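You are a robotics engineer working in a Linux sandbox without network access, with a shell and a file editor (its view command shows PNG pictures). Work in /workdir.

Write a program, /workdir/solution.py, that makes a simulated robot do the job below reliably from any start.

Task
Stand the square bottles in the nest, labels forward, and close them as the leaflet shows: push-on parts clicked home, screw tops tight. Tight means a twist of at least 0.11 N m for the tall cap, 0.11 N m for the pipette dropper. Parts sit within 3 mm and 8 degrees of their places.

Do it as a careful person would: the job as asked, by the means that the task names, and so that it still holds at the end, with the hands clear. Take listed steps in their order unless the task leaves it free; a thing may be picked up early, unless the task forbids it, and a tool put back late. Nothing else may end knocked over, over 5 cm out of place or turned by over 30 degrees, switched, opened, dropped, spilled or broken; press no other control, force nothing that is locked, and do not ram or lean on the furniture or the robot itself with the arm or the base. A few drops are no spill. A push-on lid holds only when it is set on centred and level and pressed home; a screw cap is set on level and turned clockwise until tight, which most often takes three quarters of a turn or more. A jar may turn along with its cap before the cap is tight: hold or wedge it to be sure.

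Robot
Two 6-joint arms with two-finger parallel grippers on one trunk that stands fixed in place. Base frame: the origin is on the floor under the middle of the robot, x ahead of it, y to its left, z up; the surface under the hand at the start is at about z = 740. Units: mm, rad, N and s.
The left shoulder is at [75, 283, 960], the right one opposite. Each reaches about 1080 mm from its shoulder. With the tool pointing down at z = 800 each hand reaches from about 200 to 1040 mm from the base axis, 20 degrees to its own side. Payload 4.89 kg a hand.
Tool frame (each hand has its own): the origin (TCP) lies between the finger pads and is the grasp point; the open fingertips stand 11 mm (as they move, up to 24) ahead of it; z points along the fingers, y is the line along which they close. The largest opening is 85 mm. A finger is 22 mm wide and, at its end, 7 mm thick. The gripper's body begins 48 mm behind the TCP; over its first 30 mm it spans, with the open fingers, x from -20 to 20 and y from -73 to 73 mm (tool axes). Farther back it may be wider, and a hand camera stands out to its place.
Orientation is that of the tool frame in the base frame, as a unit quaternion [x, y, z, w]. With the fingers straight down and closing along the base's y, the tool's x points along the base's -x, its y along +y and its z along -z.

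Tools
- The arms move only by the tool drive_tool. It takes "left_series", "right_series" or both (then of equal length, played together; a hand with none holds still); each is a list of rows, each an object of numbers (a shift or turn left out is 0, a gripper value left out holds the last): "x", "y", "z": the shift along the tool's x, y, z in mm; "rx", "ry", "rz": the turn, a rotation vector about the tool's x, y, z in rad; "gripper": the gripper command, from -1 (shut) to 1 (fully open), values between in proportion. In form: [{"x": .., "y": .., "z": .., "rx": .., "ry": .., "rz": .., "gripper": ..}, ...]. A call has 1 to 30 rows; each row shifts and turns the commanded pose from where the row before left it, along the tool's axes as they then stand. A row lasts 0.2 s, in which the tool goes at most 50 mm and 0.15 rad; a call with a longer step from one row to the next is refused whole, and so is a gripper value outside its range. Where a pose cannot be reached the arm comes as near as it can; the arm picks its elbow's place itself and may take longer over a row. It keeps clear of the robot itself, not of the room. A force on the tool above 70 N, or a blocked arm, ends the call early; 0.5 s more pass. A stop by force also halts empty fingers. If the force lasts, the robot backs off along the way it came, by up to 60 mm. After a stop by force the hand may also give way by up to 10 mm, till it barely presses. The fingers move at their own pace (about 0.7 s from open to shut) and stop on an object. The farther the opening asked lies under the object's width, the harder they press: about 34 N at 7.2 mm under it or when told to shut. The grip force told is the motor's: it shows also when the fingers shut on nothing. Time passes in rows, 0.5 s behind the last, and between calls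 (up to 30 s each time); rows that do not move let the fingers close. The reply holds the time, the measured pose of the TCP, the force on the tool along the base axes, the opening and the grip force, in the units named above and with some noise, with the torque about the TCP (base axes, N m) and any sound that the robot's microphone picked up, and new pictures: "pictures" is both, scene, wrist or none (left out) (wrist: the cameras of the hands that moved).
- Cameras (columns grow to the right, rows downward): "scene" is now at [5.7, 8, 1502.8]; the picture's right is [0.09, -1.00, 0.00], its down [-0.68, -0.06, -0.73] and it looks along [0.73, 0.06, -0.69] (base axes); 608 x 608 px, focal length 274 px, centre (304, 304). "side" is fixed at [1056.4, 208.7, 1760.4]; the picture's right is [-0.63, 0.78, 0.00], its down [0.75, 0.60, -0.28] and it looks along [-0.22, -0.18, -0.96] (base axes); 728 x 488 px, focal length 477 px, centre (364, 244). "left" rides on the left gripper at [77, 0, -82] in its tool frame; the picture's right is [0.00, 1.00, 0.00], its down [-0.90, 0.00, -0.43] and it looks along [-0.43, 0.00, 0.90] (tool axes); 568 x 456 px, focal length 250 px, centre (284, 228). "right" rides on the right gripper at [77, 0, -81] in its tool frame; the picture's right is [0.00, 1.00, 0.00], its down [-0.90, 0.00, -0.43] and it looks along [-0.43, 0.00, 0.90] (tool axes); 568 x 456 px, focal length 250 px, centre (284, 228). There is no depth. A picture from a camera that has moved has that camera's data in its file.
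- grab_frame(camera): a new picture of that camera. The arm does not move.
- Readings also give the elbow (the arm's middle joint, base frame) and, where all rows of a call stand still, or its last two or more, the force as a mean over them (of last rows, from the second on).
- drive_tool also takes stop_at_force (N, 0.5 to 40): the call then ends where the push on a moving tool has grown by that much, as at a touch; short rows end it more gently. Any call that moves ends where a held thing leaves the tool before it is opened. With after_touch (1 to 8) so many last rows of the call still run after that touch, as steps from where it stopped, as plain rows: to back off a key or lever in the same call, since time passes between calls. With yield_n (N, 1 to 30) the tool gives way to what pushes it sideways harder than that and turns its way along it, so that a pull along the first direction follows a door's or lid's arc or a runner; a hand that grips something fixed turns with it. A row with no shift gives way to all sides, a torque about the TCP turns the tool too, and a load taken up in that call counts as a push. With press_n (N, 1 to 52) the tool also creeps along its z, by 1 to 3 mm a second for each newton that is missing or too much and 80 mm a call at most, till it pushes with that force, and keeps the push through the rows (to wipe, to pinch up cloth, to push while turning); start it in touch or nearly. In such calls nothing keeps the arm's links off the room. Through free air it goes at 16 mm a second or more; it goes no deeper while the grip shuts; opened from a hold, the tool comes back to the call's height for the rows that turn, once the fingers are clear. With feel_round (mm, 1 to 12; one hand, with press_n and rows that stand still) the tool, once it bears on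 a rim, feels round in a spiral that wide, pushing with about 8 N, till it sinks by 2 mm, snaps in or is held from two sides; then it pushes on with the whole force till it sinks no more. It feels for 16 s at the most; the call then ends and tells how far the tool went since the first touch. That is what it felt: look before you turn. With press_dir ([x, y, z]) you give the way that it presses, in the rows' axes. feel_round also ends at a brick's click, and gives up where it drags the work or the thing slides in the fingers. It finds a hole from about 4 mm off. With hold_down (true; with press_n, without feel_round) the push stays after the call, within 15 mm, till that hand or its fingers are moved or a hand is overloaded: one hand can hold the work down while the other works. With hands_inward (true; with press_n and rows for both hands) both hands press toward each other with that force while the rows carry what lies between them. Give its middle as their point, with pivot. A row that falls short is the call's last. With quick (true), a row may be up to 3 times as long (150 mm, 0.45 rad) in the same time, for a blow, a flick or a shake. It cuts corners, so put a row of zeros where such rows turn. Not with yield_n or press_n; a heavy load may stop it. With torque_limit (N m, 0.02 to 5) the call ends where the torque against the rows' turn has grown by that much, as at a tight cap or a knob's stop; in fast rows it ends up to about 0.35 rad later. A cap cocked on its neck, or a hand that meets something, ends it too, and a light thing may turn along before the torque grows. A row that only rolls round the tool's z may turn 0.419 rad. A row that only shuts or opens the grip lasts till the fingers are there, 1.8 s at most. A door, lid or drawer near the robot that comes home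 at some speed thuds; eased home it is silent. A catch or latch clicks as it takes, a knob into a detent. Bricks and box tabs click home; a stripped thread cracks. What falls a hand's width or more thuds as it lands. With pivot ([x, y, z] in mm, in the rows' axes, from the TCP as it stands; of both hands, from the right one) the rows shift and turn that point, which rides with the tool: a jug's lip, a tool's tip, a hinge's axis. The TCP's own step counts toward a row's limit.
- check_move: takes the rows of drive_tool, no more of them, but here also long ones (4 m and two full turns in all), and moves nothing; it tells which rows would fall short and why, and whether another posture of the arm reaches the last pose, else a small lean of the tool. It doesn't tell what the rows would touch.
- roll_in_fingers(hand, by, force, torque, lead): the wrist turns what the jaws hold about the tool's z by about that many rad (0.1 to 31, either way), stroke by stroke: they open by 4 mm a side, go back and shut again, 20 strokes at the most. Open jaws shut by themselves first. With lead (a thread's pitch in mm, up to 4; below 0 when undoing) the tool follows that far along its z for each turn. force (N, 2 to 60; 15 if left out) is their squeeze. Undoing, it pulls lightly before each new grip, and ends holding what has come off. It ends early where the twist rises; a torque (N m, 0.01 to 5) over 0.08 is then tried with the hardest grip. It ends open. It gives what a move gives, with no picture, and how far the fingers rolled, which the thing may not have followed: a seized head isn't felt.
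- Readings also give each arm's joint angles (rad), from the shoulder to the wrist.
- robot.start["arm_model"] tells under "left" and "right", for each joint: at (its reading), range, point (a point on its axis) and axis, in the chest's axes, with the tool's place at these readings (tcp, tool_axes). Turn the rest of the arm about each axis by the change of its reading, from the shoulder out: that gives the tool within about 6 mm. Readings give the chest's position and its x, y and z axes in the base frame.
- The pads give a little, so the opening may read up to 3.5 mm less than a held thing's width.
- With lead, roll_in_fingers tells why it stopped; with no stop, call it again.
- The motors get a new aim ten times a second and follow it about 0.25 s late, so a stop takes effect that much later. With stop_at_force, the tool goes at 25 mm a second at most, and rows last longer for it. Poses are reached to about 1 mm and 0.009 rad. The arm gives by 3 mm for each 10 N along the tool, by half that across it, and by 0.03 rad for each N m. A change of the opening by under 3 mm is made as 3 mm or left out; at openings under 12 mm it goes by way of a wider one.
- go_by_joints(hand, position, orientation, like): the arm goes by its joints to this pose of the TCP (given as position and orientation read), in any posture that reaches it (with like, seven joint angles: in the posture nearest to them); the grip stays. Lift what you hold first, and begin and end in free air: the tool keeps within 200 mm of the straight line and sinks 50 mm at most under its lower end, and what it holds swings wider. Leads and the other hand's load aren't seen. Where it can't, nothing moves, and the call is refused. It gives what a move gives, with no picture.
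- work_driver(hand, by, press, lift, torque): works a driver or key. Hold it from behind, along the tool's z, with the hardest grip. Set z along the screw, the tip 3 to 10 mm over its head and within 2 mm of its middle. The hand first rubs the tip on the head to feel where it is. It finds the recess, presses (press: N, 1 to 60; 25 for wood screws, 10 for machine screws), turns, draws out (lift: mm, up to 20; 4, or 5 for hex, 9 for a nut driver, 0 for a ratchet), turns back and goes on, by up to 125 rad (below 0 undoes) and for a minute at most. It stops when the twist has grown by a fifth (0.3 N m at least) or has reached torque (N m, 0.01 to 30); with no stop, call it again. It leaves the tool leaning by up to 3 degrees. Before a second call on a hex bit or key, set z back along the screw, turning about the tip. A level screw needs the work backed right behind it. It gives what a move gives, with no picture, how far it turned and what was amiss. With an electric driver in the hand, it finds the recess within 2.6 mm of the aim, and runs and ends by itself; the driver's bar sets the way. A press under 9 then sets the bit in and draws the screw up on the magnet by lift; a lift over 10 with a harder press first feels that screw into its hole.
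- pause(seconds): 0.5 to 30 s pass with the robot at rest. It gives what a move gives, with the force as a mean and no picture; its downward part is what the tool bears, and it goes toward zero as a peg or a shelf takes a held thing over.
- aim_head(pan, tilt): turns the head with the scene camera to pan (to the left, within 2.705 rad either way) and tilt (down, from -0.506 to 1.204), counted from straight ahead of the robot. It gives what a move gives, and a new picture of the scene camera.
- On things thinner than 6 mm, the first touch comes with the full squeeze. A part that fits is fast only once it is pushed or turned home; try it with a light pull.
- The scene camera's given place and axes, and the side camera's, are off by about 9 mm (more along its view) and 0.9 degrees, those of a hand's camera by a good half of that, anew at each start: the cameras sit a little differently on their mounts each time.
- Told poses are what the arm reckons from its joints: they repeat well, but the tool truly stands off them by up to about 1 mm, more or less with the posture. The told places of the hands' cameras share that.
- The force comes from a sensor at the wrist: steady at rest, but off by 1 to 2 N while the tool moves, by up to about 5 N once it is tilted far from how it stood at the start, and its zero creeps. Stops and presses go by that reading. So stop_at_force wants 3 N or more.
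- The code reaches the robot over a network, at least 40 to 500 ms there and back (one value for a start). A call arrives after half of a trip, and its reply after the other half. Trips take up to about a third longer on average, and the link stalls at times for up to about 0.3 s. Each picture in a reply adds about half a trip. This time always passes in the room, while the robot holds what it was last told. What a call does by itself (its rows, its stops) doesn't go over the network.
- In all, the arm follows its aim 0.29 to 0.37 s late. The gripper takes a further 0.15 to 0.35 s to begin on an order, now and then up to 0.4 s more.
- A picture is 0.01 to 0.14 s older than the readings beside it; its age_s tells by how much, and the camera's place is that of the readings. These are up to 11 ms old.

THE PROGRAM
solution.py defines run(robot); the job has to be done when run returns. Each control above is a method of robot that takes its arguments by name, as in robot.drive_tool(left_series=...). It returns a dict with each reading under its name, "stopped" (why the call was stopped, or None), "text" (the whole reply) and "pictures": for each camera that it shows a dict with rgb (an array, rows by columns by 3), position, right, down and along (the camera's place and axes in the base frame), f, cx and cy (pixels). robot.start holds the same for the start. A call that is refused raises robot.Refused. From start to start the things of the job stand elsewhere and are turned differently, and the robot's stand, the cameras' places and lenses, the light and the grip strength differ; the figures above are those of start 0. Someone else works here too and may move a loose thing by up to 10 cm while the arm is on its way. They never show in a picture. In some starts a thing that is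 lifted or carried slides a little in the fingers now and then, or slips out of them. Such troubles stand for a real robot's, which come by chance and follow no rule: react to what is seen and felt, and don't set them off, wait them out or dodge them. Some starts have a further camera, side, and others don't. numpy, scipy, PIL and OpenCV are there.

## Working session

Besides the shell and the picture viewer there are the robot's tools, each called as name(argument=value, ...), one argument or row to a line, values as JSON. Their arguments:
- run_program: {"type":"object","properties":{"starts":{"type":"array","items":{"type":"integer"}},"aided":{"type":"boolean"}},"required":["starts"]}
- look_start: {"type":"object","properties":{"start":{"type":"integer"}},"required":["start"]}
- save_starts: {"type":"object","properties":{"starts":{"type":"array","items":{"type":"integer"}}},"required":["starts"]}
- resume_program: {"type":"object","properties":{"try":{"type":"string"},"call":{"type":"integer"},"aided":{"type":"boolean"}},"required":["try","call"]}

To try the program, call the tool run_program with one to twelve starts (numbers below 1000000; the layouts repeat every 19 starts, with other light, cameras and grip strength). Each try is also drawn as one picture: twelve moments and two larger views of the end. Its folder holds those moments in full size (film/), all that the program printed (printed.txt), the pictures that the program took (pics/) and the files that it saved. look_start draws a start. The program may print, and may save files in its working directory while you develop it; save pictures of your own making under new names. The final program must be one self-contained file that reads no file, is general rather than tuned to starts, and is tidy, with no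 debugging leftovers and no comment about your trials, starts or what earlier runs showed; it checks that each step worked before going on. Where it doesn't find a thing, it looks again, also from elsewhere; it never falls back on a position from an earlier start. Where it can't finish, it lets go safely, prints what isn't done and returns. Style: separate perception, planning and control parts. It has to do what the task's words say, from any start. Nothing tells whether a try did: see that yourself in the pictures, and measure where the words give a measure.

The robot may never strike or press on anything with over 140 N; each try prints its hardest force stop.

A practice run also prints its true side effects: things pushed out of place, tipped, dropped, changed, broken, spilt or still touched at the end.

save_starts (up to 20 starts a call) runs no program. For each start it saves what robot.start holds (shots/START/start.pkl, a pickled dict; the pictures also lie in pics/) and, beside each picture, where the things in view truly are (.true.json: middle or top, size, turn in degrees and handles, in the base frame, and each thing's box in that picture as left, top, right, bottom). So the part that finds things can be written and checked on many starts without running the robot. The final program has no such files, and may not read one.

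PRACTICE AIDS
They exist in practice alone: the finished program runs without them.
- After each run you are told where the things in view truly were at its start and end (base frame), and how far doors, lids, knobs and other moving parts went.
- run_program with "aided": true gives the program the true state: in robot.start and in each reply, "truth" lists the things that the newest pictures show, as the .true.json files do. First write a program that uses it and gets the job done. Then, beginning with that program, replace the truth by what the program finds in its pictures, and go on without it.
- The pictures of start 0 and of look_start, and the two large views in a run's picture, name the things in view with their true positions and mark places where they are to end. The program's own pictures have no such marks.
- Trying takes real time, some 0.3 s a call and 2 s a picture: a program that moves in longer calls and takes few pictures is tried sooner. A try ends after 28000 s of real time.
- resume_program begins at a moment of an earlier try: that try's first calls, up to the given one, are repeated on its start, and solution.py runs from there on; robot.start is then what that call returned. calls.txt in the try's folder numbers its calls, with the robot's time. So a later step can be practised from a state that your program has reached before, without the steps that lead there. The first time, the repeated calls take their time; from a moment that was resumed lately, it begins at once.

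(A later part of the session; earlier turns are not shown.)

```bash
cd /workdir && ls -la . src dev runs && wc -l src/*.py dev/*.py
```

```text
.:
total 128
drwxr-xr-x  8 agent agent  4096 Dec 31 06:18 .
drwxr-xr-x 22 root  root   4096 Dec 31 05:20 ..
-rw-r--r--  1 agent agent    41 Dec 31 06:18 .gitignore
drwxr-xr-x  2 agent agent  4096 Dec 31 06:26 dev
drwxr-xr-x  2 agent agent  4096 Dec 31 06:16 pics
drwxr-xr-x 22 agent agent  4096 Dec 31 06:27 runs
drwxr-xr-x 22 agent agent  4096 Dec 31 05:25 shots
-rw-r--r--  1 agent agent 88689 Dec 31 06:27 solution.py
drwxr-xr-x  2 agent agent  4096 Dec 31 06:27 src
drwxr-xr-x  3 agent agent  4096 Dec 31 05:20 start0

dev:
total 10348
drwxr-xr-x 2 agent agent     4096 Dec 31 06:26 .
drwxr-xr-x 8 agent agent     4096 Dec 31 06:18 ..
-rw-r--r-- 1 agent agent     2103 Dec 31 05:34 ba.py
-rw-r--r-- 1 agent agent     2249 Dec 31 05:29 base0.py
-rw-r--r-- 1 agent agent      297 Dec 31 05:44 build.py
-rw-r--r-- 1 agent agent      622 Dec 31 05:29 c1.py
-rw-r--r-- 1 agent agent      294 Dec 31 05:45 c2.py
-rw-r--r-- 1 agent agent      995 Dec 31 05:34 c3.py
-rw-r--r-- 1 agent agent      309 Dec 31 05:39 cal18.pkl
-rw-r--r-- 1 agent agent     5446 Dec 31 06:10 cals.pkl
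-rw-r--r-- 1 agent agent     5446 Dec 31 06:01 cals_old.pkl
-rw-r--r-- 1 agent agent 10350198 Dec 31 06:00 col.pkl
-rw-r--r-- 1 agent agent     2578 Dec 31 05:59 col1.py
-rw-r--r-- 1 agent agent     1694 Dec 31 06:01 col2.py
-rw-r--r-- 1 agent agent     1798 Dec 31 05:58 data.py
-rw-r--r-- 1 agent agent    18104 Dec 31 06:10 gt.pkl
-rw-r--r-- 1 agent agent     1307 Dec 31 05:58 gt.py
-rw-r--r-- 1 agent agent     3332 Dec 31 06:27 hooks.py
-rw-r--r-- 1 agent agent      584 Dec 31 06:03 lf.py
-rw-r--r-- 1 agent agent     1706 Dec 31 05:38 meas.py
-rw-r--r-- 1 agent agent      807 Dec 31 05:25 mont.py
-rw-r--r-- 1 agent agent     1121 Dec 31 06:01 rect.py
-rw-r--r-- 1 agent agent    84483 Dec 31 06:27 sol.py
-rw-r--r-- 1 agent agent      717 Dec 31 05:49 t2.py
-rw-r--r-- 1 agent agent      822 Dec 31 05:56 t3.py
-rw-r--r-- 1 agent agent      918 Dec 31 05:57 t4.py
-rw-r--r-- 1 agent agent     1719 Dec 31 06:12 t5.py
-rw-r--r-- 1 agent agent     1097 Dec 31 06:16 t6.py
-rw-r--r-- 1 agent agent     1276 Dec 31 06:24 t7.py
-rw-r--r-- 1 agent agent     1038 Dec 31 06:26 t8.py
-rw-r--r-- 1 agent agent      763 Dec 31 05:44 t_kin.py
-rw-r--r-- 1 agent agent      726 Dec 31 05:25 tab.py
-rw-r--r-- 1 agent agent      442 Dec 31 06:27 x1.py
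-rw-r--r-- 1 agent agent      426 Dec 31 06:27 x2.py
-rw-r--r-- 1 agent agent     3520 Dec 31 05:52 x_collect.py

runs:
total 88
drwxr-xr-x 22 agent agent 4096 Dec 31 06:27 .
drwxr-xr-x  8 agent agent 4096 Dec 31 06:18 ..
drwxr-xr-x  3 agent agent 4096 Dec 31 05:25 002_start1
drwxr-xr-x  4 agent agent 4096 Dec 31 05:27 003_start0
drwxr-xr-x  4 agent agent 4096 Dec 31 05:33 004_start18
drwxr-xr-x  4 agent agent 4096 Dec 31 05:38 005_start18
drwxr-xr-x  4 agent agent 4096 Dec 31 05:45 006_start1
drwxr-xr-x  4 agent agent 4096 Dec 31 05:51 007_start1
drwxr-xr-x  4 agent agent 4096 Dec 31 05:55 008_start0
drwxr-xr-x  4 agent agent 4096 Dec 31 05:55 008_start1
drwxr-xr-x  4 agent agent 4096 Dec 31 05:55 008_start10
drwxr-xr-x  4 agent agent 4096 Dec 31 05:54 008_start11
drwxr-xr-x  4 agent agent 4096 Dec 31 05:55 008_start13
drwxr-xr-x  4 agent agent 4096 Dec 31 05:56 008_start14
drwxr-xr-x  4 agent agent 4096 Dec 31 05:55 008_start15
drwxr-xr-x  4 agent agent 4096 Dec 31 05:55 008_start3
drwxr-xr-x  4 agent agent 4096 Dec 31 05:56 008_start5
drwxr-xr-x  4 agent agent 4096 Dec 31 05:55 008_start6
drwxr-xr-x  4 agent agent 4096 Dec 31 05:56 008_start7
drwxr-xr-x  4 agent agent 4096 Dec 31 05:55 008_start9
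drwxr-xr-x  4 agent agent 4096 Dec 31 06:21 009_start4
drwxr-xr-x  4 agent agent 4096 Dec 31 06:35 010_start4

src:
total 116
drwxr-xr-x 2 agent agent  4096 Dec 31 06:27 .
drwxr-xr-x 8 agent agent  4096 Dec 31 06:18 ..
-rw-r--r-- 1 agent agent  5082 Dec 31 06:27 a_geometry.py
-rw-r--r-- 1 agent agent 13396 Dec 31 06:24 b_models.py
-rw-r--r-- 1 agent agent  5197 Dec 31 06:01 c1_camera.py
-rw-r--r-- 1 agent agent  8847 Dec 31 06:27 c3_fitting.py
-rw-r--r-- 1 agent agent 12529 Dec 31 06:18 c4_search.py
-rw-r--r-- 1 agent agent 11369 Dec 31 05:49 d1_paths.py
-rw-r--r-- 1 agent agent  9584 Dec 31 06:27 d2_grasps.py
-rw-r--r-- 1 agent agent  5255 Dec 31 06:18 e_control.py
-rw-r--r-- 1 agent agent 13208 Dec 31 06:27 f_job.py
   146 src/a_geometry.py
   220 src/b_models.py
   112 src/c1_camera.py
   157 src/c3_fitting.py
   239 src/c4_search.py
   206 src/d1_paths.py
   173 src/d2_grasps.py
   104 src/e_control.py
   245 src/f_job.py
    37 dev/ba.py
    43 dev/base0.py
     6 dev/build.py
    12 dev/c1.py
     7 dev/c2.py
    17 dev/c3.py
    35 dev/col1.py
    29 dev/col2.py
    28 dev/data.py
    20 dev/gt.py
    46 dev/hooks.py
    12 dev/lf.py
    31 dev/meas.py
    17 dev/mont.py
    17 dev/rect.py
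  1618 dev/sol.py
    12 dev/t2.py
    13 dev/t3.py
    17 dev/t4.py
    31 dev/t5.py
    16 dev/t6.py
    17 dev/t7.py
    16 dev/t8.py
    11 dev/t_kin.py
    14 dev/tab.py
     6 dev/x1.py
     6 dev/x2.py
    56 dev/x_collect.py
  3792 total
```

```bash
cd /workdir && cat src/a_geometry.py src/b_models.py
```

```text
"""Closure trial: stand three square bottles in their nest and close them as the leaflet shows.

The file has six parts: geometry, the models of the things, perception, planning, control and the job.
Lengths are in mm, forces in N; poses are 4 x 4 matrices in the robot's base frame.
"""
import copy
import heapq
import itertools
from collections import Counter
from dataclasses import dataclass, replace
from functools import cached_property, lru_cache, partial

import cv2
import numpy as np
from scipy.spatial.transform import Rotation


# ======================================================================================================
# Geometry
# ======================================================================================================

EX, EY, EZ = np.eye(3)
TOOL_DOWN = np.diag([-1.0, 1.0, -1.0])


def length(v):
    return np.linalg.norm(v, axis=-1)


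def unit(v):
    v = np.asarray(v, float)
    return v / np.maximum(length(v), 1e-12)[..., None]


def spin(axis, degrees):
    """Rotation matrices about an axis."""
    return Rotation.from_rotvec(np.radians(degrees)[..., None] * np.asarray(axis, float)).as_matrix()


def heading(degrees):
    """Level unit vectors."""
    a = np.radians(degrees)
    return np.stack([np.cos(a), np.sin(a), 0 * a], -1)


def angle_between(a, b):
    return np.degrees(np.arccos(np.clip((unit(a) * unit(b)).sum(-1), -1, 1)))


def frame(rotation=np.eye(3), at=(0, 0, 0)):
    rotation, at = np.asarray(rotation, float), np.asarray(at, float)
    pose = np.zeros(np.broadcast_shapes(rotation.shape[:-2], at.shape[:-1]) + (4, 4))
    pose[..., :3, :3], pose[..., :3, 3], pose[..., 3, 3] = rotation, at, 1
    return pose


def axes_from(z, x_hint):
    """Rotations with the given z axis, whose x axis lies as near as it can to the hint."""
    z = unit(z)
    y = unit(np.cross(z, x_hint))
    return np.stack(np.broadcast_arrays(np.cross(y, z), y, z), -1)


def inverse(pose):
    rotation = np.swapaxes(pose[..., :3, :3], -1, -2)
    return frame(rotation, -(rotation @ pose[..., :3, 3:])[..., 0])


def carry(pose, points):
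    """Points given in a frame (or in each of a stack of frames), in the outer frame."""
    points = np.asarray(points, float)
    if pose.ndim == 2:
        return points @ pose[:3, :3].T + pose[:3, 3]
    return points @ np.swapaxes(pose[:, :3, :3], 1, 2) + pose[:, None, :3, 3]


def shifted(pose, by):
    return frame(pose[..., :3, :3], pose[..., :3, 3] + by)


def backed(pose, by):
    """A tool pose drawn back along its fingers."""
    return shifted(pose, -by * pose[..., :3, 2])


def turned_about(pose, point, rotation):
    return frame(rotation, point - rotation @ point) @ pose


def turn_between(a, b):
    """The rotation vector from pose a to pose b, in a's axes."""
    return Rotation.from_matrix(np.swapaxes(a[..., :3, :3], -1, -2) @ b[..., :3, :3]).as_rotvec()


def blend(a, b, shares):
    """Poses on the straight way from a to b."""
    shares = np.asarray(shares, float)[:, None]
    rotation = a[:3, :3] @ Rotation.from_rotvec(shares * turn_between(a, b)).as_matrix()
    return frame(rotation, a[:3, 3] + shares * (b[:3, 3] - a[:3, 3]))


def grid(*values):
    """All combinations of the values, one array for each argument."""
    return [g.ravel() for g in np.meshgrid(*values, indexing="ij")]


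def corner_distance(a, b):
    """Signed distance to the quadrant in which both a and b are negative."""
    return np.hypot(np.maximum(a, 0), np.maximum(b, 0)) + np.minimum(np.maximum(a, b), 0)


@dataclass
class Solid:
    """A box whose edges along z are rounded; fully rounded, it is a cylinder."""
    pose: np.ndarray
    half: tuple
    corner: float = 0.0

    @staticmethod
    def between(low, high, corner=0.0):
        low, high = np.array(low, float), np.array(high, float)
        return Solid(frame(at=(low + high) / 2), tuple(abs(high - low) / 2), corner)

    def placed(self, pose):
        return Solid(pose @ self.pose, self.half, self.corner)

    def grown(self, by):
        return Solid(self.pose, tuple(h + by for h in self.half), self.corner + by)

    def distance(self, points):
        q = np.abs((points - self.pose[:3, 3]) @ self.pose[:3, :3]) - self.half
        return corner_distance(corner_distance(q[..., 0] + self.corner, q[..., 1] + self.corner) - self.corner,
                               q[..., 2])

    def blocks(self, points, eye):
        """Whether the solid lies in the line from each point to the eye."""
        start = (points - self.pose[:3, 3]) @ self.pose[:3, :3]
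        way = (eye - points) @ self.pose[:3, :3] + 1e-9
        ends = (-start + np.multiply.outer([-1, 1], self.half)[:, None]) / way
        first, last = np.maximum(ends.min(0).max(-1), 0), np.minimum(ends.max(0).min(-1), 1)
        hit = first < last
        if self.corner > 3 and hit.any():
            shares = np.linspace(first[hit], last[hit], 9)[..., None]
            start = np.broadcast_to(start, way.shape)
            hit[hit] = self.distance(carry(self.pose, start[hit] + shares * way[hit])).min(0) < 1e-6
        return hit
# ======================================================================================================
# Models: the hand, the things of the job and their surroundings
# ======================================================================================================

HANDS = ("left", "right")
OTHER = {"left": "right", "right": "left"}
FULL_OPENING = 85.0
PAD_HALF_WIDTH, PAD_THICKNESS, PAD_LENGTH = 11.0, 7.5, 37.5
CAMERA_MOUNT = frame(spin(EZ, 90) @ spin(EX, -25.5), (77.0, 0.0, -81.3))


def fingertip(opening):
    """How far the fingertips stand ahead of the TCP."""
    return np.interp(opening, [0, 14, 21, 29, 37, 45, 55, 70, 85], [23.8, 24.2, 24, 23.5, 22.8, 21.8, 20, 16.4, 10.9])


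@lru_cache(maxsize=None)
def hand_balls(opening):
    """Centres (in the tool frame) and radii of balls that cover the gripper and its camera."""
    tip, inner = fingertip(opening), opening / 2
    knuckle, heel = np.array([inner + 8, tip - 44]), np.array([inner + 25, tip - 50])
    crank = np.array([60 + 0.04 * opening, -64 - 0.26 * opening])
    balls = []
    for side in (-1, 1):
        balls += [(x, side * (inner + 3.75), z, 3.75) for x in (-7.3, 0, 7.3) for z in tip - np.linspace(3.7, 35, 6)]
        balls += [(x, side * y, tip, 0) for x in (-11, 0, 11) for y in (inner, inner + PAD_THICKNESS)]
        balls += [(x, side * y, z, 7.5) for x in (-12, 0, 12) for y, z in np.linspace(knuckle, (13, -77), 5)[:-1]]
        balls += [(x, side * y, z, 9) for x in (-7, 7) for y, z in np.linspace(heel, crank, 4)]
    balls += [(x, y, -62, 14) for x in (-8, 8) for y in (-14, 0, 14)]
    balls += [(0, y, -88, 33) for y in (-12, 12)]
    balls += [(0, 0, z, 41) for z in np.linspace(-115, -265, 7)]
    balls += [(82, y, -98, 20) for y in (-5, 5)] + [(58, 0, -108, 18)]
    balls = np.array(balls, float)
    return balls[:, :3], balls[:, 3]


def hand_solids(opening):
    """Boxes (in the tool frame) for the parts of the gripper that hide things from a camera."""
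    tip, inner = fingertip(opening), opening / 2
    solids = [Solid.between((-21, -30, -75), (21, 30, -47)), Solid.between((-39, -39, -300), (39, 39, -75), 39)]
    for side in (-1, 1):
        solids += [Solid.between((-11, side * inner, tip - 38), (11, side * (inner + PAD_THICKNESS), tip)),
                   Solid.between((-8, side * (inner + 7), tip - 40), (8, side * (inner + 13), tip - 5))]
        knuckle, heel = (0, side * (inner + 8), tip - 44), (0, side * (inner + 25), tip - 50)
        crank = (0, side * (60 + 0.04 * opening), -64 - 0.26 * opening)
        for a, b, half_width in ((knuckle, (0, side * 13, -77), 19.5), (knuckle, heel, 14), (heel, crank, 14)):
            a, b = np.array(a), np.array(b)
            solids.append(Solid(frame(axes_from(b - a, EX), (a + b) / 2), (half_width, 7, length(b - a) / 2 + 6)))
    return solids


class Shape:
    """A body made of rings around its z axis, from the bottom up.

    A ring is (height, half width, paint of the band that follows) and is a circle, unless a fourth number
    gives the radius of its corners. `stretch` draws all rings out along y.
    """

    SIDES = 32

    def __init__(self, rings, blocks=(), stretch=0.0):
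        self.heights, self.halves = np.array([r[:2] for r in rings], float).T
        self.corners = np.array([max(r[3], 0.1) if len(r) > 3 else r[1] for r in rings], float)
        self.paints = np.array([PAINTS.index(r[2]) if r[2] else -1 for r in rings[:-1]])
        self.stretch, self.height, self.radius = stretch, self.heights[-1], self.halves.max()
        widest = self.heights[self.halves == self.radius]
        self.waist = (widest[0] + widest[-1]) / 2
        self.solids = [Solid.between((-half, -half - stretch, low), (half, half + stretch, high), corner)
                       for low, high, half, corner in blocks]
        around = heading((np.arange(self.SIDES) + 0.5) * 360 / self.SIDES)
        straight = (self.halves - self.corners)[:, None, None] * (EX + EY) + stretch * EY
        corners = straight * np.sign(around) + self.corners[:, None, None] * around + self.heights[:, None, None] * EZ
        self._build_faces(corners)
        self._build_edges(corners)

    def _build_faces(self, corners):
        following = np.roll(corners, -1, 1)
        self.quads = np.stack([corners[:-1], following[:-1], following[1:], corners[1:]], 2).reshape(-1, 4, 3)
        areas = np.cross(self.quads[:, 2] - self.quads[:, 0], self.quads[:, 3] - self.quads[:, 1]) / 2
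        self.face_centres, self.face_normals, self.face_areas = self.quads.mean(1), unit(areas), length(areas)
        self.face_paints = np.repeat(self.paints, self.SIDES)

    def _build_edges(self, corners):
        faces = np.arange(len(self.quads)).reshape(-1, self.SIDES)
        upright = (corners[:-1], corners[1:], faces, np.roll(faces, 1, 1))
        level = (corners[1:-1], np.roll(corners, -1, 1)[1:-1], faces[:-1], faces[1:])
        self.edge_ends = np.concatenate([np.stack(e[:2], 2).reshape(-1, 2, 3) for e in (upright, level)])
        self.edge_faces = np.concatenate([np.stack(e[2:], 2).reshape(-1, 2) for e in (upright, level)])

    def middle(self, pose):
        return carry(pose, self.height / 2 * EZ)

    def holds(self, points, depth=0.0):
        """Whether points lie inside by more than depth."""
        z = points[..., 2]
        half, corner = np.interp(z, self.heights, self.halves), np.interp(z, self.heights, self.corners)
        outside = corner_distance(np.abs(points[..., 0]) - half + corner,
                                  np.abs(points[..., 1]) - half - self.stretch + corner) - corner
        return (outside < -depth) & (z > depth) & (z < self.height - depth)

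    @lru_cache(maxsize=None)
    def skin(self, count):
        """Points spread evenly over the surface, with their normals and paints."""
        shares = (np.arange(count) + 0.5) / count
        faces = np.searchsorted(np.cumsum(self.face_areas) / self.face_areas.sum(), shares)
        s, t = (np.arange(count)[:, None] * 0.618034) % 1, (np.arange(count)[:, None] * 0.754878) % 1
        a, b, c, d = np.swapaxes(self.quads[faces], 0, 1)
        return (a + t * (b - a)) * (1 - s) + (d + t * (c - d)) * s, self.face_normals[faces], self.face_paints[faces]


# Clusters of each paint's looks: share, then mean and spread of lightness, of redness and of yellowness.
COLOURS = {
    "board": [(.76, 295, 8, 4, 1, 26, 2), (.15, 268, 20, 5, 1.2, 28, 2.5), (.09, 301, 7, 3, 1.2, 23, 2)],
    "table": [(.92, 233, 11, -1, 1, -3, 2), (.06, 236, 10, 2, 1.2, 1, 2), (.02, 202, 13, 0, 1.2, -1, 2.7)],
    "mat": [(.89, 236, 9, -11, 1.3, 3, 2), (.07, 244, 8, -8, 1.3, 5, 2.1), (.03, 213, 19, -9, 1.6, 4, 2)],
    "white": [(.56, 313, 11, 0, 1, 2, 2.2), (.33, 284, 23, 1, 1, 5, 2.5), (.11, 270, 25, 3, 1.1, 12, 3.8)],
    "black": [(.63, 192, 28, 0.5, 1, 1, 2), (.21, 150, 50, 2, 1.3, 8, 5.2), (.15, 165, 35, 5, 1.4, 22, 5.1)],
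    "amber": [(.64, 184, 17, 21, 2.1, 49, 4.2), (.18, 212, 33, 14, 3.5, 31, 8.7), (.18, 193, 12, 26, 1.5, 56, 3.2)],
    "blue": [(.46, 205, 25, -9, 1.7, -71, 5.7), (.28, 216, 19, -5, 1.3, -54, 5.7), (.25, 214, 34, -2, 1.3, -36, 7.6)],
    "green": [(.54, 194, 16, -21, 5.1, 19, 3.9), (.4, 179, 14, -14, 3.1, 30, 2.8), (.06, 239, 20, -11, 3, 9, 2.9)],
    "red": [(.4, 209, 26, 38, 4.1, 47, 3.9), (.3, 244, 11, 34, 2.3, 38, 2.9), (.3, 257, 14, 27, 3.9, 32, 3.7)],
    "gold": [(.42, 230, 39, 11, 1.7, 54, 5.2), (.31, 249, 55, 4, 2.5, 29, 13.6), (.27, 211, 23, 15, 1.9, 67, 5.6)],
    "steel": [(.43, 243, 42, 1, 1.2, 6, 3.8), (.34, 303, 17, 0, 1, 1, 2.1), (.23, 245, 22, 4, 1.3, 21, 6.2)],
}
PAINTS = tuple(COLOURS)
GROUND_COLOURS = np.array([(218, 194, 130), (88, 91, 95), (82, 119, 96)], np.float32)


def bottle_shape(paint):
    return Shape([(0, 0, paint), (0, 16.8, paint, 3.5), (1.5, 18.3, paint, 5), (59, 18.3, paint, 5),
                  (63, 17, paint, 7), (68, 12.5, paint, 10.5), (70, 10.7, paint), (86, 10.7, paint),
                  (86, 7.8, None), (86, 0, None)], [(0, 66, 18.5, 5), (66, 86, 11, 11)])


SHAPES = {
    "amber bottle": bottle_shape("amber"),
    "blue bottle": bottle_shape("blue"),
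    "green bottle": bottle_shape("green"),
    "drip insert": Shape([(0, 0, "white"), (0, 5.7, "white"), (2.5, 7.5, "white"), (11, 7.5, "white"),
                          (11, 10.5, "white"), (13.4, 10.5, "white"), (13.4, 6.5, "white"), (21.5, 6.5, "white"),
                          (26, 2.3, "white"), (26, 0, None)],
                         [(0, 11, 7.5, 7.5), (11, 13.4, 10.5, 10.5), (13.4, 26, 6.5, 6.5)]),
    "tall cap": Shape([(0, 0, None), (0, 12, "black"), (0, 14.4, "black"), (32, 14.4, "black"), (33, 13.4, "black"),
                       (33, 0, None)], [(0, 33, 14.5, 14.5)]),
    "pour spout": Shape([(0, 0, "black"), (0, 5.7, "black"), (2.5, 7.5, "black"), (16, 7.5, "steel"),
                         (16, 12.4, "steel"), (26, 12.4, "steel"), (26, 4.8, "steel"), (59, 2.9, "steel"),
                         (60, 2, "steel"), (60, 0, None)],
                        [(0, 16, 7.5, 7.5), (16, 26, 12.5, 12.5), (26, 60, 4.5, 4.5)]),
    "dust cap": Shape([(0, 0, None), (0, 4.5, "red"), (0, 7.3, "red"), (17.5, 7.3, "red"), (19, 6, "red"),
                       (19, 0, None)], [(0, 19, 7.4, 7.4)]),
    "pipette dropper": Shape([(0, 0, "white"), (0, 1.7, "white"), (10, 3.7, "white"), (51, 3.7, None),
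                              (51, 12, "gold"), (51, 14.3, "gold"), (70, 14.3, "gold"), (72, 12.5, "gold"),
                              (72, 7, "black"), (86, 7, "black"), (91, 5.5, "black"), (94, 3.3, "black"),
                              (95, 0, None)], [(0, 51, 3.7, 3.7), (51, 72, 14.5, 14.5), (72, 95, 7, 7)]),
}
BOTTLES = ("amber bottle", "blue bottle", "green bottle")

# Marks tell which way round a thing is. Each is a light point, a dark point beside it and the way that they face.
AROUND = heading(np.arange(0, 360, 20))
LABEL_MARKS = ([((18.3, y, 29), (18.3, y, 24), EX) for y in (-9, -3, 3, 9)]
               + [((18.3, y, 54), (18.3, y, 58), EX) for y in (-9, 0, 9)]
               + [((18.3, 11.5 * side, z), (17.8, 15.7 * side, z), EX) for side in (-1, 1) for z in (31, 37, 47)])
MARKS = {name: LABEL_MARKS for name in BOTTLES}
MARKS["tall cap"] = [(13.2 * out, 6 * out, -EZ) for out in AROUND]
MARKS["dust cap"] = ([(7.3 * out + 12.5 * EZ, 7.3 * out + 15.3 * EZ, out) for out in AROUND]
                     + [(6.2 * out, 1.5 * out, -EZ) for out in AROUND[::3]])


def lookalikes(name):
    """The turns of a thing within its own frame that leave its outline as it is, and so call for its marks."""
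    if name in BOTTLES:
        return frame(spin(EZ, [0, 90, 180, 270]))
    flipped = frame(spin(EX, 180), SHAPES[name].height * EZ)
    return np.array([np.eye(4), flipped] if name in MARKS else [np.eye(4)])


# The board's frame lies on the table under its middle, with x toward its front; the nest's lies under the nest.
BOARD = Shape([(0, 0, "board"), (0, 140, "board", 12), (8, 140, "board", 12), (8, 0, None)], [(0, 8, 140, 12)], 180)
BOARD_TOP = Shape([(0, 0, None), (0, 140, None, 12), (8, 140, "board", 12), (8, 0, None)], stretch=180)
NEST_FOOT = Shape([(0, 0, None), (0, 40, None, 0), (8, 40, "white", 0), (8, 0, None)], [(0, 8, 40, 0)], 75)
NEST = Shape([(8, 0, None), (8, 34, None, 0), (10, 34, "white", 0), (36, 34, "white", 0), (36, 0, None)],
             [(8, 36, 34, 0)], 76)
NEST_ON_BOARD = frame(at=(20, 0, BOARD.height))
HOLDERS = [Solid.between((x - r, y - r, 8), (x + r, y + r, 8 + h), r)
           for x, y, r, h in ((0, 170, 12.5, 17), (75, 170, 12.5, 12), (-80, 210, 14, 52))]
TABLE = Solid.between((-400, -640, -200), (420, 500, 0))
SIDE_BENCH = [Solid.between((-420, 452, -200), (900, 1200, 168)), Solid.between((-330, 480, 160), (350, 1000, 230))]
TABLE_HEIGHT = 740.0
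WORK_AREA = (-290, 330), (-580, 450)

# The leaflet's frame lies in the middle of its printed face, with z out of it and x toward its foot.
LEAFLET = Shape([(0, 0, "white"), (0, 151.5, "white", 0), (1, 151.5, "white", 0), (1, 0, None)],
                [(-3, 1, 152, 0)], 58.5)
LEAFLET_UPRIGHT, LEAFLET_ON_ITS_BACK = frame(spin(EY, 60.5), (21.4, 0, 134)), frame(spin(EY, -36), (0, 0, 106))
LEAFLET.solids += [solid.placed(inverse(LEAFLET_UPRIGHT)) for solid in (
    Solid.between((-97, -210, 0), (96, 210, 4)),
    *(Solid.between((-95 + 0.15 * z, -145, 0), (94 - 0.57 * z, 145, z)) for z in (45, 90, 135, 180, 225)))]


@dataclass
class Step:
    """How one thing goes into its place. Heights are in the thing's own frame, the seat in its base's."""
    base: str
    seat: tuple
    entry: float      # how far above its seat it begins to overlap its base
    band: tuple       # the heights between which it is gripped
    fastening: str = ""
    ledge: tuple = ()  # the height on which the fingertips press it home, and their opening for that


STEPS = {
    "amber bottle": Step("nest", (0, -75, 8), 28, (30, 59)),
    "blue bottle": Step("nest", (0, 0, 8), 28, (30, 59)),
    "green bottle": Step("nest", (0, 75, 8), 28, (30, 59)),
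    "drip insert": Step("amber bottle", (0, 0, 75), 11, (11, 13.4), "push", (13.4, 15.5)),
    "tall cap": Step("amber bottle", (0, 0, 71), 30, (2, 32), "screw"),
    "pour spout": Step("blue bottle", (0, 0, 70), 16, (16, 26), "push", (26, 14)),
    "dust cap": Step("pour spout", (0, 0, 44), 16, (0, 17.5), "push", (19, 0)),
    "pipette dropper": Step("green bottle", (0, 0, 20), 66, (51, 70), "screw"),
}
```

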